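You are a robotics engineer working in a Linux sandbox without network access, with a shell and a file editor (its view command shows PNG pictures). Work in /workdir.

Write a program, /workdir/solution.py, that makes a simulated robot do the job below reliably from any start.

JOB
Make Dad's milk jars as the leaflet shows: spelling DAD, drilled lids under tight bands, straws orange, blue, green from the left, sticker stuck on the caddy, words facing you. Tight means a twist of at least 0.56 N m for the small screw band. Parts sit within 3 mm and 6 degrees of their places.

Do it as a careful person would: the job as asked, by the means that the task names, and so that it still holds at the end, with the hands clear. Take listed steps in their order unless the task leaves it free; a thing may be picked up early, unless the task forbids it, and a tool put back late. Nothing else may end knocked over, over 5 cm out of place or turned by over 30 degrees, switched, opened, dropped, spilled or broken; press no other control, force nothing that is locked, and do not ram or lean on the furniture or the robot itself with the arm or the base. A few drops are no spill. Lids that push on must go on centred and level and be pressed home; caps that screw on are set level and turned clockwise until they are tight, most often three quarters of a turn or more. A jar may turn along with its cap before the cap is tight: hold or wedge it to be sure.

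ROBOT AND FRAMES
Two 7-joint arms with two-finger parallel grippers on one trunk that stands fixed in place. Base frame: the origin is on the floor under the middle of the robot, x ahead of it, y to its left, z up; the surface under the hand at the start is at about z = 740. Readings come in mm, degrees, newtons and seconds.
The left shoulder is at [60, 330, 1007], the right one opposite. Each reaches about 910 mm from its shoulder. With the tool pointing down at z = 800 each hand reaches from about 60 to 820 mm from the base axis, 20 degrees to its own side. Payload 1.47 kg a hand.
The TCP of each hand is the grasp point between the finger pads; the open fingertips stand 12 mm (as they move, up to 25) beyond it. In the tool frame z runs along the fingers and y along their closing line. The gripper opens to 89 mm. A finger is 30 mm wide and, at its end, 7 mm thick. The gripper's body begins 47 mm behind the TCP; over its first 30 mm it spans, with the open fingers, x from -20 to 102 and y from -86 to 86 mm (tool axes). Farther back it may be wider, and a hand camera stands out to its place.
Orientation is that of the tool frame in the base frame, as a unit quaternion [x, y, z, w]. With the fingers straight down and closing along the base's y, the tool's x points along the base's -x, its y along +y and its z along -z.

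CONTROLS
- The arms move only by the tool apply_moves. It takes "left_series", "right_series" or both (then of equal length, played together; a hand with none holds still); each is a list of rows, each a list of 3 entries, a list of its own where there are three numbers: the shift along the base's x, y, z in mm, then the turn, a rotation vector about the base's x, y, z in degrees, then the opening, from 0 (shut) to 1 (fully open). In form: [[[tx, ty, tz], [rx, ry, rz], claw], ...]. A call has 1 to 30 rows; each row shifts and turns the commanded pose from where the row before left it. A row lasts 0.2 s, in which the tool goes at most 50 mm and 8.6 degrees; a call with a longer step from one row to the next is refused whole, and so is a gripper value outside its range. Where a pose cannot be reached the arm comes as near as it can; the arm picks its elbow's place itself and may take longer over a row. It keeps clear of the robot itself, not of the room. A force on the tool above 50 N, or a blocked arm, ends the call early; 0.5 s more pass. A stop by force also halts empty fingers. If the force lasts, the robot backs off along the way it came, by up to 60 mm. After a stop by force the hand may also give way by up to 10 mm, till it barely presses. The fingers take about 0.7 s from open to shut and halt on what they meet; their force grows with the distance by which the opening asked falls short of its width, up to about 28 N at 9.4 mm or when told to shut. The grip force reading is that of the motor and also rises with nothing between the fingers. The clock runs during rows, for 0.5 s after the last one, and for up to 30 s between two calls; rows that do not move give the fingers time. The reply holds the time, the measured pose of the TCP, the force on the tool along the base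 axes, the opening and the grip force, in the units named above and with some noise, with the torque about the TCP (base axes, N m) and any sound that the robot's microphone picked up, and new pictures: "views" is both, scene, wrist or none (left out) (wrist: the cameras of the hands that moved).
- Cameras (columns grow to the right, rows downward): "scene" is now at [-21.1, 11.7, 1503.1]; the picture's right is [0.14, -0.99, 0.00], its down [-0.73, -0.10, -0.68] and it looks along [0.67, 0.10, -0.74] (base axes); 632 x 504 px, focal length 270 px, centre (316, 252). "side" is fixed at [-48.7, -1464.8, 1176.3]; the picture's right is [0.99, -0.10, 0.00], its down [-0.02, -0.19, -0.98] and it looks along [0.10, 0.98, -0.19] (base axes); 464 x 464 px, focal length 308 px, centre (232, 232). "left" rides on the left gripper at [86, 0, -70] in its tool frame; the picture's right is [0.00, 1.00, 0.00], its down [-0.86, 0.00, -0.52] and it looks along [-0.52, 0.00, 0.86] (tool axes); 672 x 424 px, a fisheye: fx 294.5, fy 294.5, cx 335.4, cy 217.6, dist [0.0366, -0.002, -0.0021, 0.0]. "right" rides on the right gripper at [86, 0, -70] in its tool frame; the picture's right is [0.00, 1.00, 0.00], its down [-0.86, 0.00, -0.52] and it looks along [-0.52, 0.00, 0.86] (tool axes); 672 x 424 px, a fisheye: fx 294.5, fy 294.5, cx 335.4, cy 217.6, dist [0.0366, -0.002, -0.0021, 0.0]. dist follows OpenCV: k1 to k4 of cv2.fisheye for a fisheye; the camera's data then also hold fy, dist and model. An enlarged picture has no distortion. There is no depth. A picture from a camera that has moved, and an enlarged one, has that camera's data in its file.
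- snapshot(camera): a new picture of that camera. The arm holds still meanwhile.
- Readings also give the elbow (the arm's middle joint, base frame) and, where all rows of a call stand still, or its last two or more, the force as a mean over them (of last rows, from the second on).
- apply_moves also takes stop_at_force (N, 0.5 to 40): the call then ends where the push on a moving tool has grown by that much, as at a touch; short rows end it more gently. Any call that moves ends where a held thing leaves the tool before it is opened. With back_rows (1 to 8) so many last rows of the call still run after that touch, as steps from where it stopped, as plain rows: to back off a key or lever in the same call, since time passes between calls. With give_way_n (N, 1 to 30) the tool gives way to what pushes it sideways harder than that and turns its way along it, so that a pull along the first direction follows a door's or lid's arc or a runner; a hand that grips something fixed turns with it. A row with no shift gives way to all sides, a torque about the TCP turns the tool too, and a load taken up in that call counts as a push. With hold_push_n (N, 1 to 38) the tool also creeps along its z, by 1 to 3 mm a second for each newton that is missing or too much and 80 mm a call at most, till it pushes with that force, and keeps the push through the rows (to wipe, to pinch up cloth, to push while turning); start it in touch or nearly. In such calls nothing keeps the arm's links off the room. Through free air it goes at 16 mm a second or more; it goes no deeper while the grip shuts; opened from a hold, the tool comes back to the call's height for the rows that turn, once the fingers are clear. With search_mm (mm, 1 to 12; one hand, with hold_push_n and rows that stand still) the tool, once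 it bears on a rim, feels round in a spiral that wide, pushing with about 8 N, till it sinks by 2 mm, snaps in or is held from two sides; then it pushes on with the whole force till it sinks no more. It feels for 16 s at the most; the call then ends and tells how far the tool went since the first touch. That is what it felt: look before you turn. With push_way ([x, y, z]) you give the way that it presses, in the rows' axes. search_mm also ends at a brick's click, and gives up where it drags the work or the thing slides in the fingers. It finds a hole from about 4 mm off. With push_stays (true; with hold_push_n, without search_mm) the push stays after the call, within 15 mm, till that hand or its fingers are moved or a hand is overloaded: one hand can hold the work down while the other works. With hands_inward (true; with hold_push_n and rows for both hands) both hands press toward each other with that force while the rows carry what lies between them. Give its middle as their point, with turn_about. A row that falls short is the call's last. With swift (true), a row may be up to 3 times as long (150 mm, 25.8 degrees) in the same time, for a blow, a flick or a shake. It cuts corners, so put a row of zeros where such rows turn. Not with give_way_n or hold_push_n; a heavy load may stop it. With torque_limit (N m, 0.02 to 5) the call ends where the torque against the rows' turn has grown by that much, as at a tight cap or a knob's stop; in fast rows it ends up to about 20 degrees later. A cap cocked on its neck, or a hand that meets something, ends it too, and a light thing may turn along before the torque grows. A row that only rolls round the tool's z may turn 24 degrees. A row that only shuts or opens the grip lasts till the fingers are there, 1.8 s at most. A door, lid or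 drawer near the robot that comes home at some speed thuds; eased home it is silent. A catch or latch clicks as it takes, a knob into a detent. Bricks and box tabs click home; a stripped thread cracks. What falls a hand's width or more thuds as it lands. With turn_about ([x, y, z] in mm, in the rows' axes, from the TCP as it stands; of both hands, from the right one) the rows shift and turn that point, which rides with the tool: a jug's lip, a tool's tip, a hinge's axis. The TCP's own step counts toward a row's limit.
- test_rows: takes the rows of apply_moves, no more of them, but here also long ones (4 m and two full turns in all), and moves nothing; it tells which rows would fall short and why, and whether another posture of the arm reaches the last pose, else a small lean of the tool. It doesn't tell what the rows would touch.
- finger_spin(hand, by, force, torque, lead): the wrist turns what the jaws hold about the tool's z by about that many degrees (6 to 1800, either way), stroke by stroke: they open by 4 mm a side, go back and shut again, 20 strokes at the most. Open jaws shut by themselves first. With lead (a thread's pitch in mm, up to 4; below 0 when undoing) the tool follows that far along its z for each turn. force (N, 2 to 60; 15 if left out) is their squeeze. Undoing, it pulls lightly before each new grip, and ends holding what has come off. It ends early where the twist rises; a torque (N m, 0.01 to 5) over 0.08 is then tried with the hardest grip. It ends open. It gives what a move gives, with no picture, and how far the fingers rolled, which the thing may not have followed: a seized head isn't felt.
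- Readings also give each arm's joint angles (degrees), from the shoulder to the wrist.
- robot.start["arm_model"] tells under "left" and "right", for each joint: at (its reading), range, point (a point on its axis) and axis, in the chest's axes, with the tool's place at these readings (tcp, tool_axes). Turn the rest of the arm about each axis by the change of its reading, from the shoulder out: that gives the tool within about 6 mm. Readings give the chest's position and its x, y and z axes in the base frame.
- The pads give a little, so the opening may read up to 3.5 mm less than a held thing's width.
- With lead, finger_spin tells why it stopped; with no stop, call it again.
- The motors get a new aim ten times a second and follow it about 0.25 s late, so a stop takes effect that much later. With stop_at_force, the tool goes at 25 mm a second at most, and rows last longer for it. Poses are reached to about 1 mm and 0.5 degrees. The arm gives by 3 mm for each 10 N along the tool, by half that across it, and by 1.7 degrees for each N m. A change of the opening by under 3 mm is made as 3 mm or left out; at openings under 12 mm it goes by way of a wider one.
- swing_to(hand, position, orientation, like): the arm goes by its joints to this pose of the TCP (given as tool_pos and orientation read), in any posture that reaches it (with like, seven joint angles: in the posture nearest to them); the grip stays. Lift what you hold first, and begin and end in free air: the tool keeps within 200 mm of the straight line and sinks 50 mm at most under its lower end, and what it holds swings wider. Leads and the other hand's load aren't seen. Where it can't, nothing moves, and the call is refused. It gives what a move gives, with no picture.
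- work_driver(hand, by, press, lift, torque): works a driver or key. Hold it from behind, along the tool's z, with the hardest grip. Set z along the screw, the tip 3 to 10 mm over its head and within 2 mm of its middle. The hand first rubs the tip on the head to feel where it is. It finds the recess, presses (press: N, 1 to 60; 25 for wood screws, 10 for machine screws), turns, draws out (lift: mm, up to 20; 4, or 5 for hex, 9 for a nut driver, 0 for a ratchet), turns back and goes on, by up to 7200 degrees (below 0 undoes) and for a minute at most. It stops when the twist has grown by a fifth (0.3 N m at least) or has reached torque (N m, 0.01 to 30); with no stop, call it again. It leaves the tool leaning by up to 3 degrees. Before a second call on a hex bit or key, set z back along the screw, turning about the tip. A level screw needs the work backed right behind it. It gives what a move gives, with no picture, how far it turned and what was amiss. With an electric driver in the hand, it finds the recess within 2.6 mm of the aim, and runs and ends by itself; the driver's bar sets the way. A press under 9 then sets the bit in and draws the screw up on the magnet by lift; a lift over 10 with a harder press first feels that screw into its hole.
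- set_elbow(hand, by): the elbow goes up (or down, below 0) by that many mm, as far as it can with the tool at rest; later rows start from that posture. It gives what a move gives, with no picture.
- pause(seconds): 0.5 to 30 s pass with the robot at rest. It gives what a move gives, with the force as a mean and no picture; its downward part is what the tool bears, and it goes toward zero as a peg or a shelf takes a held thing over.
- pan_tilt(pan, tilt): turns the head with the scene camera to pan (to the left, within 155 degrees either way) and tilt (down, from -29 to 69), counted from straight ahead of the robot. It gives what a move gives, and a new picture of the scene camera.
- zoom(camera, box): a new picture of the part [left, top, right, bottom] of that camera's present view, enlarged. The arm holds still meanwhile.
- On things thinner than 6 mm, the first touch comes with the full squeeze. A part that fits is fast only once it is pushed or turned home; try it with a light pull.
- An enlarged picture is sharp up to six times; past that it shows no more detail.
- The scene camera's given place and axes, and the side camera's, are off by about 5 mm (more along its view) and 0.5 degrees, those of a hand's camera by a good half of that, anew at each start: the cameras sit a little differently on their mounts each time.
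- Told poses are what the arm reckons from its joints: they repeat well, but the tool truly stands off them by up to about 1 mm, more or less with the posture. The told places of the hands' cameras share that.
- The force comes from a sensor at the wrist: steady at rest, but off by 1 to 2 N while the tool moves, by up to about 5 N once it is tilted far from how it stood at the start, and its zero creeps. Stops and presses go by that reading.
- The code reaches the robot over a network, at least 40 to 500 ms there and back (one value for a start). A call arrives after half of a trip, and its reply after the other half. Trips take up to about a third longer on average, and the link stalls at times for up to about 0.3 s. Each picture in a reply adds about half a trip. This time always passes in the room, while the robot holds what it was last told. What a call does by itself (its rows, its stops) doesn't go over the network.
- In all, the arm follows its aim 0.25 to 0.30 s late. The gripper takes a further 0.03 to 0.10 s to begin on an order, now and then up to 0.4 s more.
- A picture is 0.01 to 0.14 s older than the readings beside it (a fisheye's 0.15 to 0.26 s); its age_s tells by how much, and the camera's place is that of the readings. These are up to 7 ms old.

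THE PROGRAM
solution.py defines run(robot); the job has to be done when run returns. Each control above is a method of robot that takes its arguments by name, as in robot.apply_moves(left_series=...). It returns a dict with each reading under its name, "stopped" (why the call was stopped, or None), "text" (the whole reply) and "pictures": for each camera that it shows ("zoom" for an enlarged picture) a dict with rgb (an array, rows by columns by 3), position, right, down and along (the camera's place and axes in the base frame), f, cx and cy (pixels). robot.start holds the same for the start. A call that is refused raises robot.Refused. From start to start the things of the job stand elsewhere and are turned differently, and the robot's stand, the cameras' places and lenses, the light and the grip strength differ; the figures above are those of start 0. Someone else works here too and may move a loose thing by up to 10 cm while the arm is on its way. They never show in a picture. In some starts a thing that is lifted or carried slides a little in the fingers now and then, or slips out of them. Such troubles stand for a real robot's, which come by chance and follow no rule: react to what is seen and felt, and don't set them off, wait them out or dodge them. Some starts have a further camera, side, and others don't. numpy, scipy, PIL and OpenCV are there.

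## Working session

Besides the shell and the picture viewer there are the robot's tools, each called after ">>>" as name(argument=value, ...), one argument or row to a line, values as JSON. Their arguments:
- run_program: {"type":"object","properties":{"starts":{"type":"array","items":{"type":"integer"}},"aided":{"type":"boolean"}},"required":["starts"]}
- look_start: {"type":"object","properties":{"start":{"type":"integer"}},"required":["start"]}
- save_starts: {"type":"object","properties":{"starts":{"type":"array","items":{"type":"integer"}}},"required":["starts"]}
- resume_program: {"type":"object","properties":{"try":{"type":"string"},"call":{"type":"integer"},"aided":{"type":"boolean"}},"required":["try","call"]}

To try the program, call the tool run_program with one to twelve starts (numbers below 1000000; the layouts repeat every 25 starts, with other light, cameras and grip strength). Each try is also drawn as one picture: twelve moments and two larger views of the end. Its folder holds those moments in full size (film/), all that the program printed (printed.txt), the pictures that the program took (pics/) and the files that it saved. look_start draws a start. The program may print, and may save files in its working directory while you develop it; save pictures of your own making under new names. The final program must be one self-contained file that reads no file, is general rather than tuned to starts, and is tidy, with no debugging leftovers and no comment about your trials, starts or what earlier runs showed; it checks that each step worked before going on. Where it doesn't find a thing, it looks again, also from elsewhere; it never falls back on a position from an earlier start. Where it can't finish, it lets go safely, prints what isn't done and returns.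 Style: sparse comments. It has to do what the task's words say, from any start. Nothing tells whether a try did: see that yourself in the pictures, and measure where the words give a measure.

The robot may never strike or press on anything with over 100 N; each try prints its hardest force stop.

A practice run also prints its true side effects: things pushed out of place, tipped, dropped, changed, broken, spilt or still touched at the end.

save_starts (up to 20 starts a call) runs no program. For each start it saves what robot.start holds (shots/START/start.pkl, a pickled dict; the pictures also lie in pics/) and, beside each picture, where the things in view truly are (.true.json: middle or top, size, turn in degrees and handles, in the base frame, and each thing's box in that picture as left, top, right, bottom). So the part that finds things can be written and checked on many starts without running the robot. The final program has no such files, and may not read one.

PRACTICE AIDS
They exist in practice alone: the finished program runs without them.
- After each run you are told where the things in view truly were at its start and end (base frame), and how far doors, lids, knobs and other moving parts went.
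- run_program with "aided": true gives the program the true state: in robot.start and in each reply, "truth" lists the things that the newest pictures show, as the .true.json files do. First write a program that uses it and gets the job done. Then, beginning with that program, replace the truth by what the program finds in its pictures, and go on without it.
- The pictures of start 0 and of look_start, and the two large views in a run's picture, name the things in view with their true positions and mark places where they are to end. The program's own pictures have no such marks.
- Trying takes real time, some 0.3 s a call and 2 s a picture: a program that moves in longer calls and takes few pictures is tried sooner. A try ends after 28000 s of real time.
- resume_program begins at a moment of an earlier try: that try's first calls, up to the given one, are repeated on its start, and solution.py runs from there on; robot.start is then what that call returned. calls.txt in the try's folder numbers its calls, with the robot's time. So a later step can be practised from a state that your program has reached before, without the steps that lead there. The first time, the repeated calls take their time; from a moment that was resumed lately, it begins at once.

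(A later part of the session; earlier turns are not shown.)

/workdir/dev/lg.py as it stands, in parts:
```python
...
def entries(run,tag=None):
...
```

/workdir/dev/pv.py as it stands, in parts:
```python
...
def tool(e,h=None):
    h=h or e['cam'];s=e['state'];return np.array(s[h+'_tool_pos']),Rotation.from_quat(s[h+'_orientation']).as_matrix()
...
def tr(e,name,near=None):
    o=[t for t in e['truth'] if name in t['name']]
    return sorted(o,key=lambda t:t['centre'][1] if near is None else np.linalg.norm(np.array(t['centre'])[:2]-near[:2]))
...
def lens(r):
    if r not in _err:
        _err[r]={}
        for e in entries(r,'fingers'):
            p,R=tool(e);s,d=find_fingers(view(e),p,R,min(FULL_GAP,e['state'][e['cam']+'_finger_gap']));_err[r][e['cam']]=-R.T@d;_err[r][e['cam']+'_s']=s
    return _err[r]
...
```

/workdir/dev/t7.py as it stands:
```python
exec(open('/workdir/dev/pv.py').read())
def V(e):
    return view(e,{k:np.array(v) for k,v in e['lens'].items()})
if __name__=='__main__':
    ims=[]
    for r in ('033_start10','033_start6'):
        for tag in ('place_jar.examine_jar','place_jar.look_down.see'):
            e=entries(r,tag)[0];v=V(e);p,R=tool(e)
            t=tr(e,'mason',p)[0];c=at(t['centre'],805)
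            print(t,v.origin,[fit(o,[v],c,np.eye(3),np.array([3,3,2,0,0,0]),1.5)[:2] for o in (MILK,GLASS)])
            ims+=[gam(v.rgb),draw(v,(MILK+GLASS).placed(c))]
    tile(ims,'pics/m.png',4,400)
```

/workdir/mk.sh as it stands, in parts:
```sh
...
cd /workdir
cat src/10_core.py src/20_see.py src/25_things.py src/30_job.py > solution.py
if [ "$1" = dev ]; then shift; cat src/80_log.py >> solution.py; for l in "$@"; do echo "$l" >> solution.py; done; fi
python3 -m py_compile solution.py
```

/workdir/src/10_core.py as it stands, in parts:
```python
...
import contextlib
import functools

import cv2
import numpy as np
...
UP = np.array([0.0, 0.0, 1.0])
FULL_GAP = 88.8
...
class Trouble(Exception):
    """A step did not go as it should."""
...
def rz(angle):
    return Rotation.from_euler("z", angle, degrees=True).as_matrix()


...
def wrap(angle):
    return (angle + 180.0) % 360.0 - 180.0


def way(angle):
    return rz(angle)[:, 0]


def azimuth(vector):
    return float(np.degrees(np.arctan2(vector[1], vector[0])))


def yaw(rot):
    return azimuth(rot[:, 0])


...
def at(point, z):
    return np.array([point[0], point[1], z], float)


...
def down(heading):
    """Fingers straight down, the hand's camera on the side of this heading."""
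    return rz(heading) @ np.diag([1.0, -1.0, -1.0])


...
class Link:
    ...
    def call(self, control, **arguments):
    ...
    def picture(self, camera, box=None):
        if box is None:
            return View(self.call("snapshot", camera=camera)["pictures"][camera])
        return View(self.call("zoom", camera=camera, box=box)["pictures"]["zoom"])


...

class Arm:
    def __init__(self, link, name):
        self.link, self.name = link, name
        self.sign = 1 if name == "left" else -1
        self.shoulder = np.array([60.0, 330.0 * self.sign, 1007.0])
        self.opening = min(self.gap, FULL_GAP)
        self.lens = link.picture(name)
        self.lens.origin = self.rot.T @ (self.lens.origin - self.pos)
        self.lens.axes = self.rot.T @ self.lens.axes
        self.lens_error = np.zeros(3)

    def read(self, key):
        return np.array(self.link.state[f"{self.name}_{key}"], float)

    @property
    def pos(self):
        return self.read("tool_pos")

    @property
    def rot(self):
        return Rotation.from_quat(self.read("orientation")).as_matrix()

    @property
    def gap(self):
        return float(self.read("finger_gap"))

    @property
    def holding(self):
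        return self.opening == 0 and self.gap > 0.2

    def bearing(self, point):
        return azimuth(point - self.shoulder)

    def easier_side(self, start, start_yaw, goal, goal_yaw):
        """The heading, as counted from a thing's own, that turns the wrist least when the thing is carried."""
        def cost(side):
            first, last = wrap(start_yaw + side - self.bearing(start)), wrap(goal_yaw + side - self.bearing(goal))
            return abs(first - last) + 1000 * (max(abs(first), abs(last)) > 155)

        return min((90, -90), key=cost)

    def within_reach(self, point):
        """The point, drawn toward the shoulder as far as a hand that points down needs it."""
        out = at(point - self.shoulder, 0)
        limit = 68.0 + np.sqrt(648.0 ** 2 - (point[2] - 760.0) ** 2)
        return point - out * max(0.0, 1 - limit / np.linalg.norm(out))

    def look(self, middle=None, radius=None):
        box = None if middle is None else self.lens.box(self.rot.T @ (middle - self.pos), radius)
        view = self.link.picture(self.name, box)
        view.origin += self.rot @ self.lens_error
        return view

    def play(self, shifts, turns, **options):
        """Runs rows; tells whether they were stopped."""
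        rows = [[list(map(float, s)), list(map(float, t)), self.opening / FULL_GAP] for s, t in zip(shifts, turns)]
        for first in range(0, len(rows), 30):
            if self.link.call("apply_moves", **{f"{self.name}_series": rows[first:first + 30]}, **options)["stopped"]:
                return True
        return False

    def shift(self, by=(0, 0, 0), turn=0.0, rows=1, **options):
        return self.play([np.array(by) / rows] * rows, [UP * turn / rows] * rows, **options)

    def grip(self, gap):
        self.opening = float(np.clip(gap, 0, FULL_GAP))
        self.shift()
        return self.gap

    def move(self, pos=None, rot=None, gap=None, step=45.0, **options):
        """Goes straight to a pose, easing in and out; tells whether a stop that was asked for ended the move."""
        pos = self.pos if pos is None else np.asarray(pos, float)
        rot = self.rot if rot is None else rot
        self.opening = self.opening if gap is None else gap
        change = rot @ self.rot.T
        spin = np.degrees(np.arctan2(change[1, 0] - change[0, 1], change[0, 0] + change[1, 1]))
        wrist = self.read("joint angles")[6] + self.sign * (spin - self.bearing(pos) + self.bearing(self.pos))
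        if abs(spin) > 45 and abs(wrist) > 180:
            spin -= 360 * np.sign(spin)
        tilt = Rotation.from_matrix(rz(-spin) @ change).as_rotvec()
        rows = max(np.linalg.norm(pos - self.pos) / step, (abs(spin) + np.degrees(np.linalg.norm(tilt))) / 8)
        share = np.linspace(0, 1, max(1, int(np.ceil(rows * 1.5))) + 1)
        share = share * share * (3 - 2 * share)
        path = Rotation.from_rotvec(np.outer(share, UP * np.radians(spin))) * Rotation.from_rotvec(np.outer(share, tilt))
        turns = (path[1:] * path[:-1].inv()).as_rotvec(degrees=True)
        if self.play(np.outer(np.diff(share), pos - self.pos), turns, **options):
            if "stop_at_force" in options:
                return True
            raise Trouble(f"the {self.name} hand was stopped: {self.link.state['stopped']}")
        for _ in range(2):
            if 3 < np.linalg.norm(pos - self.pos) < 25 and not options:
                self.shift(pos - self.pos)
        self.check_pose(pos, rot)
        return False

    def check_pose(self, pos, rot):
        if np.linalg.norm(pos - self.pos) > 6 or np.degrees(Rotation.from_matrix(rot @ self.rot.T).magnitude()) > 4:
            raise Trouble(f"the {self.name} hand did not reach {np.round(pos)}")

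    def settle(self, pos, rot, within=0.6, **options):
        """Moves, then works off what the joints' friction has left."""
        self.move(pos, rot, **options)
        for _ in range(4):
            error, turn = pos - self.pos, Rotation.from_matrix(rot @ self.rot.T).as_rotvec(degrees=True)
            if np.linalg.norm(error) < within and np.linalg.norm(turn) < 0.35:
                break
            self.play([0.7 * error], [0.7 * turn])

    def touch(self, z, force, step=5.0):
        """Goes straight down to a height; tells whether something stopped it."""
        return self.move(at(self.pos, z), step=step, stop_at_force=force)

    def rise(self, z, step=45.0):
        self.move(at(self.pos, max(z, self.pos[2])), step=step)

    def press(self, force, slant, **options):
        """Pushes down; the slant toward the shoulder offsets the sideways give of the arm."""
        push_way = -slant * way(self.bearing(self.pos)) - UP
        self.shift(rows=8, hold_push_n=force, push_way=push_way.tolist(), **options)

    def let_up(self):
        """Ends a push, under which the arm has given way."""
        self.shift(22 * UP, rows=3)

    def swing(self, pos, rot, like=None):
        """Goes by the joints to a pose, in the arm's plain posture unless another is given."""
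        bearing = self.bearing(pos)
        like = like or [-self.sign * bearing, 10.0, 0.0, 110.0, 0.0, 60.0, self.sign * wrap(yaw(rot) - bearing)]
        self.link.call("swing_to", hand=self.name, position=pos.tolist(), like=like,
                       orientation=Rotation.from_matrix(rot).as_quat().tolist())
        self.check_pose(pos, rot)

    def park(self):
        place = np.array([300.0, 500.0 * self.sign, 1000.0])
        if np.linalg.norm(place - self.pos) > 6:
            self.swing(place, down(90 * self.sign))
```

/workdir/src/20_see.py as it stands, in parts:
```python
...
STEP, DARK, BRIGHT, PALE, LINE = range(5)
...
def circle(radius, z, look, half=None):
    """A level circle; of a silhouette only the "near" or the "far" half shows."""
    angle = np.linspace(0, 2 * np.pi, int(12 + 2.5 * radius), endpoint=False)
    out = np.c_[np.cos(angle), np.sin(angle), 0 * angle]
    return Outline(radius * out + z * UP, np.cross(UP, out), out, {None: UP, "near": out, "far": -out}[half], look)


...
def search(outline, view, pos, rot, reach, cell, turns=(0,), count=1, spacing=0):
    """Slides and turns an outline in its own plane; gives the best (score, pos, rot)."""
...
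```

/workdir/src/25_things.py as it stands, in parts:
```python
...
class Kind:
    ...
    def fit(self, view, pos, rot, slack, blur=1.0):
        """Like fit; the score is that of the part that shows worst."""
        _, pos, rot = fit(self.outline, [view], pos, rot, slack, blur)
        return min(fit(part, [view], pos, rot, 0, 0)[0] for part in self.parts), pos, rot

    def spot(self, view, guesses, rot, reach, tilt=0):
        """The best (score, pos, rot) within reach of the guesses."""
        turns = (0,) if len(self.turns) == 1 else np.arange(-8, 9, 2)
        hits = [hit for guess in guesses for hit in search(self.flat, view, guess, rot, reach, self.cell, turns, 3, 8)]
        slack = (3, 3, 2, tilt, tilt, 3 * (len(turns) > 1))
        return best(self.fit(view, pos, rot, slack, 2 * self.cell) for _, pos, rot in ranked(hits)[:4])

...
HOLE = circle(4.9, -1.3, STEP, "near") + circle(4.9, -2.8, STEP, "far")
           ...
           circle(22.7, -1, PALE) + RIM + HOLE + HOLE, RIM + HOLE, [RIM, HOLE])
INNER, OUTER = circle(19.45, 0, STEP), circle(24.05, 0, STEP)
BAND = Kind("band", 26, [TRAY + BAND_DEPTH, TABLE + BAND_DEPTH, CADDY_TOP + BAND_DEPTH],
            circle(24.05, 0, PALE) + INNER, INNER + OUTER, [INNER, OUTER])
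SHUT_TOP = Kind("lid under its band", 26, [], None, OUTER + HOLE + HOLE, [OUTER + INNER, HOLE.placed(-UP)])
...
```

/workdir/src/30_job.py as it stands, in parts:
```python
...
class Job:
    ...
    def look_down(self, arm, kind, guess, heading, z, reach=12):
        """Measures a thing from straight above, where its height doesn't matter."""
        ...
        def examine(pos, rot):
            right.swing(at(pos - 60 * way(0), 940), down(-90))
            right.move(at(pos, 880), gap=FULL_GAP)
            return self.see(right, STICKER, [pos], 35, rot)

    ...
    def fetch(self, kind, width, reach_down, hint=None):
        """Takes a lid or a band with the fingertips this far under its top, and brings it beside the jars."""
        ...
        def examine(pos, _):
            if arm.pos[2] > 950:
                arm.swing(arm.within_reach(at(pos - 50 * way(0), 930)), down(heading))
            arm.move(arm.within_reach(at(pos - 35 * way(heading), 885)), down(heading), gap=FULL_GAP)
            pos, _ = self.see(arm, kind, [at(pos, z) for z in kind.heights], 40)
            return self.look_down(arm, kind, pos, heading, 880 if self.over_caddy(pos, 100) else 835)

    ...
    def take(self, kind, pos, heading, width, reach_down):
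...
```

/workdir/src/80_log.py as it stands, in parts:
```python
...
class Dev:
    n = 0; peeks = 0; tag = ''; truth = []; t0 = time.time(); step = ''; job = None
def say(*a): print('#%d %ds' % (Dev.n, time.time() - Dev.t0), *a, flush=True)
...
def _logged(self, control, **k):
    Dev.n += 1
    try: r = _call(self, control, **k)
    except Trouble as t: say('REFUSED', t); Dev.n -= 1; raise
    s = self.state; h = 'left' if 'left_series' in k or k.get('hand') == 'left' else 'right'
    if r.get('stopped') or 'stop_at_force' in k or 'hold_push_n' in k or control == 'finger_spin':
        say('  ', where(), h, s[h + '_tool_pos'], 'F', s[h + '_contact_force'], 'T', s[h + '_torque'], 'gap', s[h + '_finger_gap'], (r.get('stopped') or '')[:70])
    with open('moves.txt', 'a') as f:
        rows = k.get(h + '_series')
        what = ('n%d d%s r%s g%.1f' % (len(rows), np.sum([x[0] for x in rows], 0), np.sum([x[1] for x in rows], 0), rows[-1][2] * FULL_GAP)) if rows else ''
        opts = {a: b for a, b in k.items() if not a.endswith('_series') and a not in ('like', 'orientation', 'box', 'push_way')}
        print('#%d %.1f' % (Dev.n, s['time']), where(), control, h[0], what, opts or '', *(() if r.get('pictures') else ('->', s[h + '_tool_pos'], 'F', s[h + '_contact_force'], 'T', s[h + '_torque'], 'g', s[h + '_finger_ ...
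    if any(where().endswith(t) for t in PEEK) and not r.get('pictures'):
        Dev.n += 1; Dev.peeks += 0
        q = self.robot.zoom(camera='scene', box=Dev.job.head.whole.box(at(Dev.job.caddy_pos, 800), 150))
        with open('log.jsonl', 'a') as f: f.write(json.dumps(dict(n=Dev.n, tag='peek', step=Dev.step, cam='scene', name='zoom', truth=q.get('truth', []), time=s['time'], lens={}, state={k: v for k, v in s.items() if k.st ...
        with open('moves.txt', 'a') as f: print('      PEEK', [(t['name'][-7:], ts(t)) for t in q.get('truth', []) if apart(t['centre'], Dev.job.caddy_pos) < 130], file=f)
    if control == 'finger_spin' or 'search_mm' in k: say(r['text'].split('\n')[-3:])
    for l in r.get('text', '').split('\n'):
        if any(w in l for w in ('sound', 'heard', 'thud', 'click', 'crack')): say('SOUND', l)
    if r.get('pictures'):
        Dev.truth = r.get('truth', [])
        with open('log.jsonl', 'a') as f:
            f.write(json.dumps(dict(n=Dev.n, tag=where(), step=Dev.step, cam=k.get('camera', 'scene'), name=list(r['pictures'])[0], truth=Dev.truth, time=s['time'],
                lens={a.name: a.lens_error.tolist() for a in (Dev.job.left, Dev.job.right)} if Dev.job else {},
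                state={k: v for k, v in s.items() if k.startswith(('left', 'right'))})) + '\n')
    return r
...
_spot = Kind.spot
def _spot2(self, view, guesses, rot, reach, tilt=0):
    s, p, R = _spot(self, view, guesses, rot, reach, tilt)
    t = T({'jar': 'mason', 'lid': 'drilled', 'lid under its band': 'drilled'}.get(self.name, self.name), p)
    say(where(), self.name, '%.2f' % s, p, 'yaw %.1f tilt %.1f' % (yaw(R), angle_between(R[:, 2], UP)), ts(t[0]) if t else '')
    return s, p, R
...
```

```bash
cd /workdir; head -100 runs/038_start10/printed.txt | cut -c1-120
```

```text
swing 12.1 [0.1 0.6 0.1] [0.08 0.08 0.  ] [ 44.   18.3   1.6  98.1  -0.4  63.6 -44.3]
pause 13.4 [0.  0.3 0. ] [0.08 0.08 0.16] [ 44.   18.3   1.6  98.1  -0.5  63.7 -44.3]
pause 14.5 [ 0.   0.3 -0.1] [0.08 0.08 0.16] [ 44.   18.3   1.6  98.1  -0.5  63.7 -44.3]
pause 15.7 [0.  0.4 0. ] [0.08 0.08 0.16] [ 44.   18.3   1.6  98.1  -0.5  63.7 -44.3]
[0, 0, -50] 17.3 [ 0.1 -0.2 -0.6] [0.08 0.08 0.16] [ 43.7  21.3   2.  102.4  -0.8  56.4 -44.2]
   pause 18.5 [ 0.2 -0.1 -0.1] [0.08 0.08 0.16] [ 43.7  21.2   1.9 102.4  -0.8  56.4 -44.2]
   pause 19.6 [ 0.2 -0.1 -0.2] [0.08 0.08 0.16] [ 43.7  21.2   1.9 102.4  -0.8  56.4 -44.2]
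   pause 20.8 [ 0.2 -0.1 -0.2] [0.08 0.08 0.16] [ 43.7  21.2   1.9 102.4  -0.8  56.4 -44.2]
   pause 21.9 [ 0.2 -0.1 -0.2] [0.08 0.08 0.16] [ 43.7  21.2   1.9 102.4  -0.8  56.4 -44.2]
   pause 23.1 [ 0.2 -0.1 -0.2] [0.08 0.08 0.16] [ 43.7  21.2   1.9 102.4  -0.8  56.4 -44.2]
   pause 24.2 [ 0.2 -0.1 -0.2] [0.08 0.08 0.16] [ 43.7  21.2   1.9 102.4  -0.8  56.4 -44.2]
[0, -70, 0] 26.3 [ 0.2 -0.4 -0.3] [0.08 0.08 0.  ] [ 39.2  12.7   0.7 114.5  -0.1  52.8 -50.1]
   pause 27.4 [-0.1  0.2 -0.1] [0.08 0.08 0.16] [ 39.3  12.8   0.7 114.4  -0.1  52.9 -50.1]
   pause 28.6 [-0.2  0.2  0. ] [0.08 0.08 0.16] [ 39.3  12.8   0.7 114.4  -0.1  52.9 -50.1]
   pause 29.7 [-0.2  0.2 -0.1] [0.08 0.08 0.16] [ 39.3  12.8   0.7 114.4  -0.1  52.9 -50.1]
   pause 30.8 [-0.1  0.2  0. ] [0.08 0.08 0.16] [ 39.3  12.8   0.7 114.4  -0.1  52.9 -50.1]
   pause 32.0 [-0.2  0.2 -0.1] [0.08 0.08 0.16] [ 39.3  12.8   0.7 114.4  -0.1  52.9 -50.1]
   pause 33.1 [-0.1  0.2  0. ] [0.08 0.08 0.16] [ 39.3  12.8   0.7 114.4  -0.1  52.9 -50.1]
[0, 70, 0] 35.2 [-0.5  0.  -0.2] [-0.08  0.08  0.16] [ 42.8  21.2   3.  102.5  -1.2  56.5 -43.8]
   pause 36.3 [-0.2  0.1 -0.3] [0.   0.16 0.16] [ 42.8  21.2   3.  102.5  -1.2  56.4 -43.8]
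   pause 37.5 [-0.1  0.1 -0.3] [0.   0.16 0.16] [ 42.8  21.2   3.  102.5  -1.2  56.4 -43.8]
   pause 38.6 [-0.1  0.1 -0.3] [0.   0.16 0.16] [ 42.8  21.2   3.  102.5  -1.2  56.4 -43.8]
   pause 39.8 [-0.1  0.1 -0.3] [0.   0.16 0.16] [ 42.8  21.2   3.  102.5  -1.2  56.4 -43.8]
   pause 40.9 [-0.2  0.1 -0.3] [0.   0.16 0.16] [ 42.8  21.2   3.  102.5  -1.2  56.4 -43.8]
   pause 42.1 [-0.2  0.1 -0.3] [0.   0.16 0.16] [ 42.8  21.2   3.  102.5  -1.2  56.4 -43.8]
[1, 0, 0] 42.9 [-0.2 -0.2 -0.2] [0.   0.16 0.16] [ 42.7  21.3   2.9 102.3  -1.2  56.5 -43.9]
   pause 44.1 [-0.3  0.   0. ] [0.   0.16 0.16] [ 42.8  21.3   2.9 102.3  -1.2  56.4 -43.9]
   pause 45.2 [-0.3  0.   0. ] [0.   0.16 0.16] [ 42.8  21.3   2.9 102.3  -1.2  56.4 -43.9]
   pause 46.4 [-0.3  0.   0. ] [0.   0.16 0.16] [ 42.8  21.3   2.9 102.3  -1.2  56.4 -43.9]
   pause 47.5 [-0.3  0.   0. ] [0.   0.16 0.16] [ 42.8  21.3   2.9 102.3  -1.2  56.4 -43.9]
   pause 48.6 [-0.3  0.   0. ] [0.   0.16 0.16] [ 42.8  21.3   2.9 102.3  -1.2  56.4 -43.9]
   pause 49.8 [-0.3  0.   0. ] [0.   0.16 0.16] [ 42.8  21.3   2.9 102.3  -1.2  56.4 -43.9]
[1, 0, 0] 50.6 [-0.2 -0.1 -0.2] [0.   0.16 0.16] [ 42.7  21.5   2.9 102.1  -1.2  56.5 -44. ]
   pause 51.8 [-0.3  0.  -0.1] [0.   0.16 0.16] [ 42.7  21.4   2.9 102.1  -1.2  56.5 -44. ]
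   pause 52.9 [-0.3  0.  -0.2] [0.   0.16 0.16] [ 42.7  21.5   2.9 102.1  -1.2  56.5 -44. ]
   pause 54.1 [-0.3  0.  -0.1] [0.   0.16 0.16] [ 42.7  21.5   2.9 102.1  -1.2  56.5 -44. ]
   pause 55.2 [-0.3  0.  -0.2] [0.   0.16 0.16] [ 42.7  21.5   2.9 102.1  -1.2  56.5 -44. ]
   pause 56.4 [-0.3  0.  -0.2] [0.   0.16 0.16] [ 42.7  21.5   2.9 102.1  -1.2  56.5 -44. ]
   pause 57.5 [-0.3  0.  -0.1] [0.   0.16 0.16] [ 42.7  21.4   2.9 102.1  -1.2  56.5 -44. ]
[0, 1, 0] 58.4 [-0.4  0.  -0.3] [0.   0.16 0.16] [ 42.8  21.6   3.  102.   -1.2  56.6 -43.9]
   pause 59.5 [-0.3 -0.1 -0.3] [0.   0.16 0.16] [ 42.8  21.6   3.  102.   -1.2  56.6 -43.9]
   pause 60.7 [-0.3 -0.1 -0.3] [0.   0.16 0.16] [ 42.8  21.6   3.  102.   -1.2  56.6 -43.9]
   pause 61.8 [-0.2 -0.1 -0.3] [0.   0.16 0.16] [ 42.8  21.6   3.  102.   -1.2  56.6 -43.9]
   pause 63.0 [-0.2 -0.1 -0.3] [0.   0.16 0.16] [ 42.8  21.6   3.  102.   -1.2  56.6 -43.9]
   pause 64.1 [-0.3 -0.1 -0.3] [0.   0.16 0.16] [ 42.8  21.6   3.  102.   -1.2  56.6 -43.9]
   pause 65.2 [-0.3  0.  -0.3] [0.   0.16 0.16] [ 42.8  21.6   3.  102.   -1.2  56.6 -43.9]
[0, 0, -10] 66.1 [0.2 0.6 0.1] [0.   0.16 0.16] [ 42.7  22.4   3.  102.5  -1.3  55.2 -43.8]
   pause 67.2 [-0.1  0.2  0.2] [0.   0.16 0.16] [ 42.7  22.3   3.  102.6  -1.3  55.2 -43.9]
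   pause 68.4 [-0.1  0.3  0.2] [0.   0.16 0.16] [ 42.7  22.3   3.  102.6  -1.3  55.2 -43.9]
   pause 69.5 [-0.1  0.3  0.2] [0.   0.16 0.16] [ 42.7  22.3   3.  102.6  -1.3  55.2 -43.9]
   pause 70.7 [-0.1  0.2  0.2] [0.   0.16 0.16] [ 42.7  22.3   3.  102.6  -1.3  55.2 -43.9]
   pause 71.8 [-0.1  0.2  0.2] [0.   0.16 0.16] [ 42.7  22.3   3.  102.6  -1.3  55.2 -43.9]
   pause 73.0 [-0.1  0.2  0.2] [0.   0.16 0.16] [ 42.7  22.3   3.  102.6  -1.3  55.2 -43.9]
[0, 0, 10] 73.8 [-0.7 -0.4 -0.4] [0.   0.16 0.16] [ 42.6  21.6   3.1 102.   -1.3  56.6 -43.9]
   pause 75.0 [-0.3 -0.1  0.1] [0.   0.16 0.16] [ 42.6  21.6   3.1 101.9  -1.3  56.6 -43.9]
   pause 76.1 [-0.3  0.   0.1] [0.   0.16 0.16] [ 42.6  21.6   3.1 101.9  -1.3  56.6 -43.9]
   pause 77.3 [-0.3  0.   0.1] [0.   0.16 0.16] [ 42.6  21.6   3.1 101.9  -1.3  56.6 -43.9]
   pause 78.4 [-0.3 -0.1  0.1] [0.   0.16 0.16] [ 42.6  21.6   3.1 101.9  -1.3  56.6 -43.9]
   pause 79.6 [-0.3 -0.1  0.1] [0.   0.16 0.16] [ 42.6  21.6   3.1 101.9  -1.3  56.6 -43.9]
   pause 80.7 [-0.3  0.   0.1] [0.   0.16 0.16] [ 42.6  21.6   3.1 101.9  -1.3  56.6 -43.9]
   pause2 83.3 [-0.3 -0.1  0.1] [0.   0.16 0.16] [ 42.6  21.6   3.1 101.9  -1.3  56.6 -43.9]
   pause2 86.0 [-0.3 -0.1  0.1] [0.   0.16 0.16] [ 42.6  21.6   3.1 101.9  -1.3  56.6 -43.9]
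   pause2 88.7 [-0.3  0.   0.1] [0.   0.16 0.16] [ 42.6  21.6   3.1 101.9  -1.3  56.6 -43.9]
   pause2 91.3 [-0.3  0.   0.1] [0.   0.16 0.16] [ 42.6  21.6   3.1 101.9  -1.3  56.6 -43.9]
   pause2 93.9 [-0.3  0.   0.1] [0.   0.16 0.16] [ 42.6  21.6   3.1 101.9  -1.3  56.6 -43.9]
   pause2 96.6 [-0.3 -0.1  0.1] [0.   0.16 0.16] [ 42.6  21.6   3.1 101.9  -1.3  56.6 -43.9]
   pause2 99.2 [-0.3  0.   0.1] [0.   0.16 0.16] [ 42.6  21.6   3.1 101.9  -1.3  56.6 -43.9]
   pause2 101.9 [-0.3 -0.1  0.1] [0.   0.16 0.16] [ 42.6  21.6   3.1 101.9  -1.3  56.6 -43.9]
   still 102.7 [-0.3  0.   0.1] [0.   0.16 0.16] [ 42.6  21.6   3.1 101.9  -1.3  56.6 -43.9]
   still 103.6 [-0.3  0.   0.1] [0.   0.16 0.16] [ 42.6  21.6   3.1 101.9  -1.3  56.6 -43.9]
   still 104.5 [-0.3  0.   0.1] [0.   0.16 0.16] [ 42.6  21.6   3.1 101.9  -1.3  56.6 -43.9]
   still 105.3 [-0.3  0.   0.1] [0.   0.16 0.16] [ 42.6  21.6   3.1 101.9  -1.3  56.6 -43.9]
   still 106.2 [-0.3  0.   0.1] [0.   0.16 0.16] [ 42.6  21.6   3.1 101.9  -1.3  56.6 -43.9]
   still 107.1 [-0.3  0.   0.1] [0.   0.16 0.16] [ 42.6  21.6   3.1 101.9  -1.3  56.6 -43.9]
   still 107.9 [-0.3  0.   0.1] [0.   0.16 0.16] [ 42.6  21.6   3.1 101.9  -1.3  56.6 -43.9]
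   still 108.8 [-0.3 -0.1  0.1] [0.   0.16 0.16] [ 42.6  21.6   3.1 101.9  -1.3  56.6 -43.9]
   creep 109.7 [-0.3 -0.2  0. ] [0.   0.16 0.16] [ 42.6  21.7   3.1 102.   -1.3  56.5 -43.9]
   creep 110.5 [-0.1 -0.1 -0.1] [0.   0.16 0.16] [ 42.6  21.7   3.1 102.1  -1.3  56.3 -43.9]
   creep 111.4 [-0.3 -0.3 -0.1] [0.   0.16 0.16] [ 42.6  21.8   3.1 102.2  -1.3  56.1 -43.9]
   creep 112.2 [-0.2 -0.2 -0.2] [0.   0.16 0.16] [ 42.6  21.9   3.1 102.3  -1.3  56.  -43.8]
   creep 113.1 [-0.1 -0.1 -0.4] [0.   0.16 0.16] [ 42.6  21.9   3.1 102.4  -1.3  55.8 -43.8]
   creep 114.0 [-0.2 -0.4 -0.3] [0.   0.16 0.16] [ 42.6  22.    3.1 102.4  -1.3  55.7 -43.8]
   creep 114.8 [-0.2 -0.1 -0.2] [0.   0.16 0.16] [ 42.6  22.1   3.1 102.5  -1.3  55.6 -43.8]
   creep 115.7 [-0.2 -0.2 -0.1] [0.   0.16 0.16] [ 42.6  22.2   3.1 102.5  -1.3  55.4 -43.8]
   creep 116.6 [-0.3 -0.2 -0.1] [0.   0.16 0.16] [ 42.6  22.2   3.1 102.6  -1.4  55.3 -43.8]
   creep 117.4 [-0.2  0.1 -0.1] [0.   0.16 0.16] [ 42.6  22.3   3.1 102.7  -1.4  55.1 -43.8]
   creep 118.3 [-0.3 -0.2 -0.3] [0.   0.16 0.16] [ 42.6  22.4   3.2 102.7  -1.4  55.  -43.8]
   creep 119.2 [-0.3 -0.3 -0.1] [0.   0.16 0.16] [ 42.6  22.4   3.2 102.8  -1.4  54.8 -43.8]
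   creep 120.0 [-0.3 -0.3  0.9] [0.   0.16 0.16] [ 42.6  22.4   3.2 102.8  -1.4  54.8 -43.8]
   creep 120.9 [-0.3 -0.2  0.6] [0.   0.16 0.16] [ 42.6  22.5   3.2 102.9  -1.4  54.7 -43.8]
   creep 121.8 [-0.3 -0.2 -0.4] [0.   0.16 0.16] [ 42.6  22.7   3.2 103.   -1.4  54.5 -43.8]
   creep 122.6 [-0.4 -0.3 -0.3] [0.   0.16 0.16] [ 42.5  22.7   3.2 103.1  -1.4  54.3 -43.8]
   creep 123.5 [-0.2 -0.2 -0.2] [0.   0.16 0.16] [ 42.5  22.8   3.2 103.1  -1.4  54.2 -43.8]
   creep 124.4 [-0.4 -0.1 -0.5] [0.   0.16 0.16] [ 42.5  22.9   3.2 103.2  -1.4  54.  -43.8]
   creep 125.2 [-0.2 -0.1 -0.1] [0.   0.16 0.16] [ 42.5  23.    3.2 103.2  -1.4  53.9 -43.7]
   creep 126.1 [-0.4 -0.1 -0.3] [0.   0.16 0.16] [ 42.5  23.1   3.2 103.3  -1.5  53.8 -43.7]
swing 132.1 [ 0.1  0.5 -0.2] [ 0.    0.   -0.16] [ 44.3  16.7   1.5  80.5  -0.4  82.8 135.7]
pause 133.2 [ 0.1  0.6 -0.1] [ 0.    0.   -0.16] [ 44.3  16.7   1.5  80.5  -0.4  82.9 135.7]
pause 134.4 [ 0.1  0.6 -0.1] [ 0.    0.   -0.16] [ 44.3  16.7   1.5  80.5  -0.4  82.9 135.7]
pause 135.5 [ 0.1  0.5 -0.1] [ 0.    0.   -0.16] [ 44.3  16.7   1.5  80.5  -0.4  82.9 135.7]
```

```bash
cd /workdir && cp -r src src_old1 && python3 - <<'EOF'
import re
p='src/10_core.py'; s=open(p).read()
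a=s.index('class Arm:')
s=s[:a]+'''class Arm:
    def __init__(self, link, name):
        self.link, self.name = link, name
        self.sign = 1 if name == "left" else -1
        self.shoulder = np.array([60.0, 330.0 * self.sign, 1007.0])
        self.opening = min(self.gap, FULL_GAP)
        self.kept = None
        self.arrive()
        self.lens = link.picture(name)
        self.lens.origin = self.rot.T @ (self.lens.origin - self.pos)
        self.lens.axes = self.rot.T @ self.lens.axes
        self.lens_error = np.zeros(3)

    def read(self, key):
        return np.array(self.link.state[f"{self.name}_{key}"], float)

    @property
    def gap(self):
        return float(self.read("finger_gap"))

    @property
    def holding(self):
        return self.opening == 0 and self.gap > 0.2

    def near(self, pos, rot, distance, angle):
        turn = np.degrees(Rotation.from_matrix(rot @ self.rot.T).magnitude())
        return np.linalg.norm(pos - self.pos) < distance and turn < angle

    def arrive(self, *aim):
        """Takes the pose from the readings. They waver after a move, so an aim that they bear out tells more."""
        self.pos, self.rot = self.read("tool_pos"), Rotation.from_quat(self.read("orientation")).as_matrix()
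        self.rested = False
        if aim and self.near(*aim, 2, 1):
            self.pos, self.rot = aim

    def rest(self):
        if not self.rested:
            self.link.call("pause", seconds=0.5)
            self.arrive()
            self.rested = True

    def bearing(self, point):
        return azimuth(point - self.shoulder)

    def easier_side(self, start, start_yaw, goal, goal_yaw):
        """The heading, as counted from a thing's own, that turns the wrist least when the thing is carried."""
        def cost(side):
            first, last = wrap(start_yaw + side - self.bearing(start)), wrap(goal_yaw + side - self.bearing(goal))
            return abs(first - last) + 1000 * (max(abs(first), abs(last)) > 155)

        return min((90, -90), key=cost)

    def within_reach(self, point):
        """The point, drawn toward the shoulder as far as a hand that points down needs it."""
        out = at(point - self.shoulder, 0)
        limit = 68.0 + np.sqrt(648.0 ** 2 - (point[2] - 760.0) ** 2)
        return point - out * max(0.0, 1 - limit / np.linalg.norm(out))

    def look(self, middle=None, radius=None):
        self.rest()
        box = None if middle is None else self.lens.box(self.rot.T @ (middle - self.pos), radius)
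        view = self.link.picture(self.name, box)
        view.origin += self.rot @ self.lens_error
        return view

    def play(self, shifts, turns, **options):
        """Runs rows; tells whether they were stopped."""
        rows = [[list(map(float, s)), list(map(float, t)), self.opening / FULL_GAP] for s, t in zip(shifts, turns)]
        for first in range(0, len(rows), 30):
            if self.link.call("apply_moves", **{f"{self.name}_series": rows[first:first + 30]}, **options)["stopped"]:
                self.arrive()
                return True
        rot = self.rot
        for turn in Rotation.from_rotvec(turns, degrees=True).as_matrix():
            rot = turn @ rot
        self.arrive(self.pos + np.sum(shifts, axis=0), rot)
        return False

    def shift(self, by=(0, 0, 0), turn=0.0, rows=1, **options):
        return self.play([np.array(by) / rows] * rows, [UP * turn / rows] * rows, **options)

    def grip(self, gap):
        self.opening = float(np.clip(gap, 0, FULL_GAP))
        self.shift()
        return self.gap

    def move(self, pos=None, rot=None, gap=None, step=45.0, **options):
        """Goes straight to a pose, easing in and out; tells whether a stop that was asked for ended the move."""
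        pos = self.pos if pos is None else np.asarray(pos, float)
        rot = self.rot if rot is None else rot
        self.opening = self.opening if gap is None else gap
        change = rot @ self.rot.T
        spin = np.degrees(np.arctan2(change[1, 0] - change[0, 1], change[0, 0] + change[1, 1]))
        wrist = self.read("joint angles")[6] + self.sign * (spin - self.bearing(pos) + self.bearing(self.pos))
        if abs(spin) > 45 and abs(wrist) > 180:
            spin -= 360 * np.sign(spin)
        tilt = Rotation.from_matrix(rz(-spin) @ change).as_rotvec()
        rows = max(np.linalg.norm(pos - self.pos) / step, (abs(spin) + np.degrees(np.linalg.norm(tilt))) / 8)
        share = np.linspace(0, 1, max(1, int(np.ceil(rows * 1.5))) + 1)
        share = share * share * (3 - 2 * share)
        path = Rotation.from_rotvec(np.outer(share, UP * np.radians(spin))) * Rotation.from_rotvec(np.outer(share, tilt))
        turns = (path[1:] * path[:-1].inv()).as_rotvec(degrees=True)
        if self.play(np.outer(np.diff(share), pos - self.pos), turns, **options):
            if "stop_at_force" in options:
                return True
            raise Trouble(f"the {self.name} hand was stopped: {self.link.state['stopped']}")
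        if not options and not self.near(pos, rot, 2, 1):
            self.rest()
            if 2 < np.linalg.norm(pos - self.pos) < 25:
                self.shift(pos - self.pos)
        self.check_pose(pos, rot)
        return False

    def check_pose(self, pos, rot):
        if not self.near(pos, rot, 6, 4):
            raise Trouble(f"the {self.name} hand did not reach {np.round(pos)}")

    def settle(self, pos, rot, within=0.6, point=(0, 0, 0), **options):
        """Moves, then works off what the joints' friction has left at a point of the tool."""
        self.move(pos, rot, **options)
        for _ in range(3):
            self.rest()
            error = pos - self.pos + (rot - self.rot) @ point
            if np.linalg.norm(error * (1, 1, 0.5)) < within:
                break
            self.shift(error)

    def touch(self, z, force, step=5.0):
        """Goes straight down to a height; tells whether something stopped it."""
        return self.move(at(self.pos, z), step=step, stop_at_force=force)

    def rise(self, z, step=45.0):
        if z > self.pos[2]:
            self.move(at(self.pos, z), step=step)

    def press(self, force, slant, **options):
        """Pushes down; the slant toward the shoulder offsets the sideways give of the arm."""
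        push_way = -slant * way(self.bearing(self.pos)) - UP
        self.shift(rows=8, hold_push_n=force, push_way=push_way.tolist(), **options)

    def let_up(self):
        """Ends a push, under which the arm has given way."""
        self.shift(22 * UP, rows=3)
        self.rest()

    def spin(self, by, **options):
        """Screws what is between the fingers; gives how far they rolled and whether the twist stopped them."""
        reply = self.link.call("finger_spin", hand=self.name, by=by, force=20, lead=4 * float(np.sign(by)), **options)
        self.opening = self.gap
        self.arrive()
        return abs(reply["fingers rolled"]), "torque" in (reply["stopped"] or "")

    def swing(self, pos, rot, like=None):
        """Goes by the joints to a pose, in the arm's plain posture unless another is given."""
        bearing = self.bearing(pos)
        like = like or [-self.sign * bearing, 10.0, 0.0, 110.0, 0.0, 60.0, self.sign * wrap(yaw(rot) - bearing)]
        self.link.call("swing_to", hand=self.name, position=pos.tolist(), like=like,
                       orientation=Rotation.from_matrix(rot).as_quat().tolist())
        self.arrive(pos, rot)
        self.check_pose(pos, rot)

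    def park(self):
        place = np.array([300.0, 500.0 * self.sign, 1000.0])
        if np.linalg.norm(place - self.pos) > 6:
            self.swing(place, down(90 * self.sign))
'''
open(p,'w').write(s)
EOF
grep -h "finger_spin" -A0 runs/037_start10/calls.txt | cut -c1-250; grep -n "fingers rolled" -r runs/0[12]*/printed.txt | cut -c1-330 | head -12
```

```text
413 672.9 s finger_spin
--
478 787.1 s finger_spin
--
535 891.6 s finger_spin
runs/016_start0/printed.txt:24:fingers rolled: 229.0
runs/018_start0/printed.txt:4:['fingers rolled: 169.0', 'strokes: 3', 'stopped: the twist at the wrist rose to the torque asked for'] 360.2
runs/018_start0/printed.txt:27:['fingers rolled: 379.0', 'strokes: 4', 'stopped: it turns too hard, or the strokes slip, at about 0.90 N m'] 439.4
runs/018_start0/printed.txt:50:['fingers rolled: 508.0', 'strokes: 5', 'stopped: the twist at the wrist rose to the torque asked for'] 535.8
runs/022_start10/printed.txt:66:#311 1104s ['fingers rolled: 399.0', 'strokes: 5', 'stopped: the twist at the wrist rose to the torque asked for']
runs/022_start10/printed.txt:74:#339 1461s ['fingers rolled: 398.0', 'strokes: 5', 'stopped: the twist at the wrist rose to the torque asked for']
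runs/022_start10/printed.txt:82:#366 1796s ['fingers rolled: 398.0', 'strokes: 5', 'stopped: the twist at the wrist rose to the torque asked for']
```

```bash
cd /workdir && python3 dev/lg.py 037_start10 3 460 place_straw.sight_straw:0,1,14,15 place_straw.take_straw:0,1
```

```text
(no output)
```

View /workdir/pics/m.png

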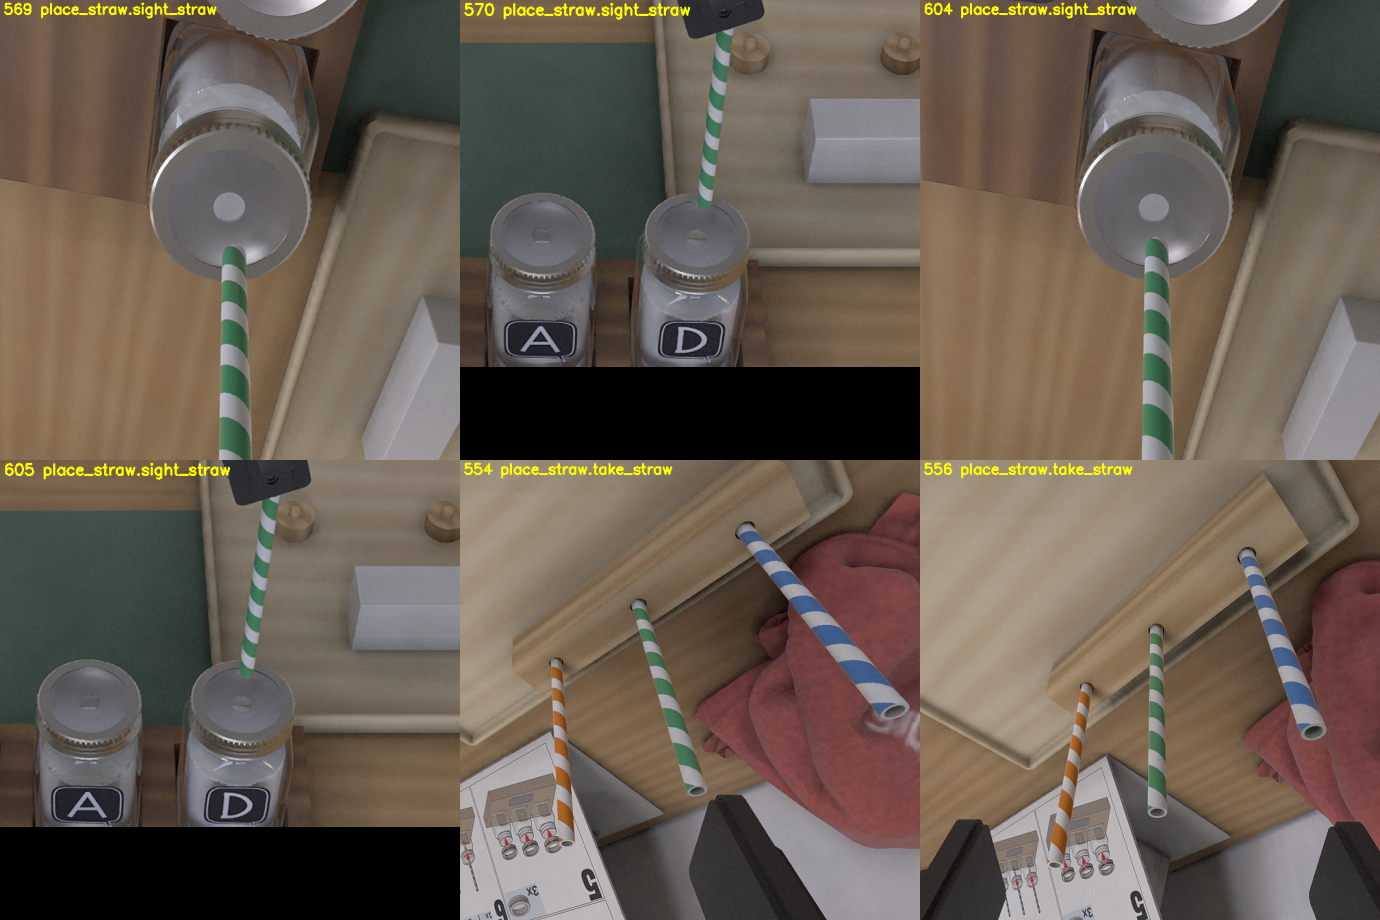

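```bash
cd /workdir && python3 - <<'EOF'
def sub(p,*pairs):
    s=open(p).read()
    for a,b in pairs:
        assert s.count(a)==1,(p,s.count(a),a)
        s=s.replace(a,b)
    open(p,'w').write(s)
def between(p,a,b,new):
    s=open(p).read(); i=s.index(a); j=s.index(b,i) if b else len(s)
    open(p,'w').write(s[:i]+new+s[j:])
sub('src/10_core.py',
("import functools\n","import functools\nimport re\n"),
('''    def spin(self, by, **options):
        """Screws what is between the fingers; gives how far they rolled and whether the twist stopped them."""
        reply = self.link.call("finger_spin", hand=self.name, by=by, force=20, lead=4 * float(np.sign(by)), **options)
        self.opening = self.gap
        self.arrive()
        return abs(reply["fingers rolled"]), "torque" in (reply["stopped"] or "")
''','''    def spin(self, by, torque):
        """Screws what is between the fingers; gives how far they rolled and the twist that stopped them."""
        reply = self.link.call("finger_spin", hand=self.name, by=by, force=20, torque=torque, lead=4 if by > 0 else -4)
        self.opening = self.gap
        self.arrive()
        rolled = re.search(r"fingers rolled: -?([\\d.]+)", reply["text"])
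        slipped = re.search(r"at about ([\\d.]+) N m", reply["text"])
        twist = float(slipped[1]) if slipped else torque * ("torque asked for" in reply["text"])
        return float(rolled[1]) if rolled else 0.0, twist
'''))
sub('src/25_things.py',
("INNER, OUTER = circle(19.45, 0, STEP), circle(24.05, 0, STEP)","INNER, OUTER = circle(19.35, 0, STEP), circle(24.95, -0.9, STEP)"),
('''    def spot(self, view, guesses, rot, reach, tilt=0):''','''    def spot(self, view, guesses, rot, reach, tilt=0, depth=2):'''),
("slack = (3, 3, 2, tilt, tilt, 3 * (len(turns) > 1))","slack = (3, 3, depth, tilt, tilt, 3 * (len(turns) > 1))"))
sub('src/80_log.py',
("def _spot2(self, view, guesses, rot, reach, tilt=0):\n    s, p, R = _spot(self, view, guesses, rot, reach, tilt)","def _spot2(self, view, guesses, rot, reach, *a, **k):\n    s, p, R = _spot(self, view, guesses, rot, reach, *a, **k)"),
("h = 'left' if 'left_series' in k or k.get('hand') == 'left' else 'right'","h = Dev.h = Dev.h if control == 'pause' else 'left' if 'left_series' in k or 'left' in (k.get('hand'), k.get('camera')) else 'right'"),
("step = ''; job = None","step = ''; job = None; h = 'left'"))
EOF
cat > dev/u2.py <<'EOF'
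exec(open('/workdir/dev/t7.py').read().split("if __name__")[0])
SHUT=SHUT_TOP
for e in entries('037_start10','place_straw.sight_straw'):
    v=V(e)
    for d in (0,0.5):
        s,p,_=SHUT.spot(v,[np.array([452.,-80,850])],np.eye(3),25,depth=d)
        s2,h,_=fit(HOLE,[v],p-UP,np.eye(3),(0.5,0.5,0,0,0,0),0.5)
        print(e['n'],e['cam'],d,'%.2f'%s,p,'%.2f'%s2,h,end=' | ')
    print()
for tag in ('place_band.fetch.examine.see','place_band.fetch.examine.look_down.see','place_band.fetch.take.__init__'):
    for e in entries('037_start10',tag):
        v=V(e);t=tr(e,'band',tool(e)[0])[0]
        s,p,_=BAND.spot(v,[at(t['centre'],760)],np.eye(3),10)
        print(tag,e['n'],'%.2f'%s,p,t['centre'])
EOF
python3 dev/u2.py
```

```text
569 left 0 0.66 [453.7  -81.45 850.  ] 0.75 [453.47 -81.26 849.  ] | 569 left 0.5 0.66 [453.69 -81.4  850.09] 0.76 [453.46 -81.21 849.09] | 
570 scene 0 0.58 [458.71 -88.21 850.  ] 0.58 [458.84 -88.17 849.  ] | 570 scene 0.5 0.58 [458.58 -88.19 850.17] 0.58 [458.71 -88.15 849.17] | 
576 left 0 0.69 [453.84 -81.77 850.  ] 0.77 [453.64 -81.57 849.  ] | 576 left 0.5 0.68 [453.82 -81.63 850.31] 0.77 [453.61 -81.43 849.31] | 
577 scene 0 0.59 [458.59 -88.2  850.  ] 0.60 [458.77 -88.17 849.  ] | 577 scene 0.5 0.59 [458.47 -88.18 850.16] 0.60 [458.65 -88.15 849.16] | 
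580 left 0 0.68 [453.65 -81.88 850.  ] 0.75 [453.43 -81.71 849.  ] | 580 left 0.5 0.68 [453.63 -81.72 850.34] 0.76 [453.4  -81.55 849.34] | 
581 scene 0 0.57 [458.75 -88.47 850.  ] 0.56 [458.88 -88.47 849.  ] | 581 scene 0.5 0.57 [458.62 -88.45 850.19] 0.56 [458.74 -88.45 849.19] | 
587 left 0 0.66 [453.8  -81.74 850.  ] 0.74 [453.58 -81.57 849.  ] | 587 left 0.5 0.66 [453.78 -81.64 850.24] 0.74 [453.55 -81.46 849.24] | 
588 scene 0 0.59 [458.52 -88.39 850.  ] 0.59 [458.68 -88.39 849.  ] | 588 scene 0.5 0.59 [458.39 -88.37 850.18] 0.59 [458.55 -88.37 849.18] | 
594 left 0 0.67 [453.57 -81.54 850.  ] 0.72 [453.37 -81.39 849.  ] | 594 left 0.5 0.67 [453.55 -81.38 850.35] 0.73 [453.34 -81.23 849.35] | 
595 scene 0 0.56 [458.72 -88.46 850.  ] 0.56 [458.89 -88.46 849.  ] | 595 scene 0.5 0.56 [458.6  -88.44 850.18] 0.56 [458.76 -88.43 849.18] | 
597 left 0 0.68 [453.59 -81.68 850.  ] 0.77 [453.37 -81.48 849.  ] | 597 left 0.5 0.68 [453.57 -81.54 850.3 ] 0.77 [453.34 -81.34 849.3 ] | 
598 scene 0 0.56 [458.51 -88.39 850.  ] 0.56 [458.56 -88.4  849.  ] | 598 scene 0.5 0.56 [458.37 -88.37 850.2 ] 0.56 [458.42 -88.37 849.2 ] | 
600 left 0 0.67 [453.66 -81.75 850.  ] 0.76 [453.44 -81.55 849.  ] | 600 left 0.5 0.67 [453.64 -81.64 850.26] 0.76 [453.42 -81.43 849.26] | 
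601 scene 0 0.58 [458.72 -88.47 850.  ] 0.58 [458.83 -88.48 849.  ] | 601 scene 0.5 0.58 [458.59 -88.44 850.19] 0.58 [458.69 -88.45 849.19] | 
604 left 0 0.69 [453.57 -81.62 850.  ] 0.77 [453.35 -81.42 849.  ] | 604 left 0.5 0.69 [453.56 -81.5  850.26] 0.78 [453.33 -81.3  849.26] | 
605 scene 0 0.57 [458.51 -88.35 850.  ] 0.57 [458.67 -88.32 849.  ] | 605 scene 0.5 0.57 [458.38 -88.33 850.18] 0.57 [458.53 -88.3  849.18] | 
place_band.fetch.examine.see 363 0.78 [ 745.92 -134.13  760.17] [747.0, -135.0, 753.0]
place_band.fetch.examine.see 433 0.78 [ 745.69 -226.43  760.05] [747.0, -227.0, 753.0]
place_band.fetch.examine.see 487 0.78 [ 745.37 -317.94  759.66] [746.0, -319.0, 753.0]
place_band.fetch.examine.look_down.see 365 0.00 [ 736.8 -237.2  760. ] [747.0, -227.0, 753.0]
place_band.fetch.examine.look_down.see 435 0.00 [ 735.8 -329.2  760. ] [746.0, -319.0, 753.0]
place_band.fetch.examine.look_down.see 489 0.76 [ 745.68 -317.72  759.21] [746.0, -319.0, 753.0]
place_band.fetch.take.__init__ 369 0.68 [ 745.3  -133.21  760.72] [746.0, -135.0, 754.0]
place_band.fetch.take.__init__ 440 0.70 [ 745.18 -225.07  760.09] [746.0, -227.0, 753.0]
place_band.fetch.take.__init__ 497 0.69 [ 745.19 -317.09  760.14] [746.0, -319.0, 753.0]
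```

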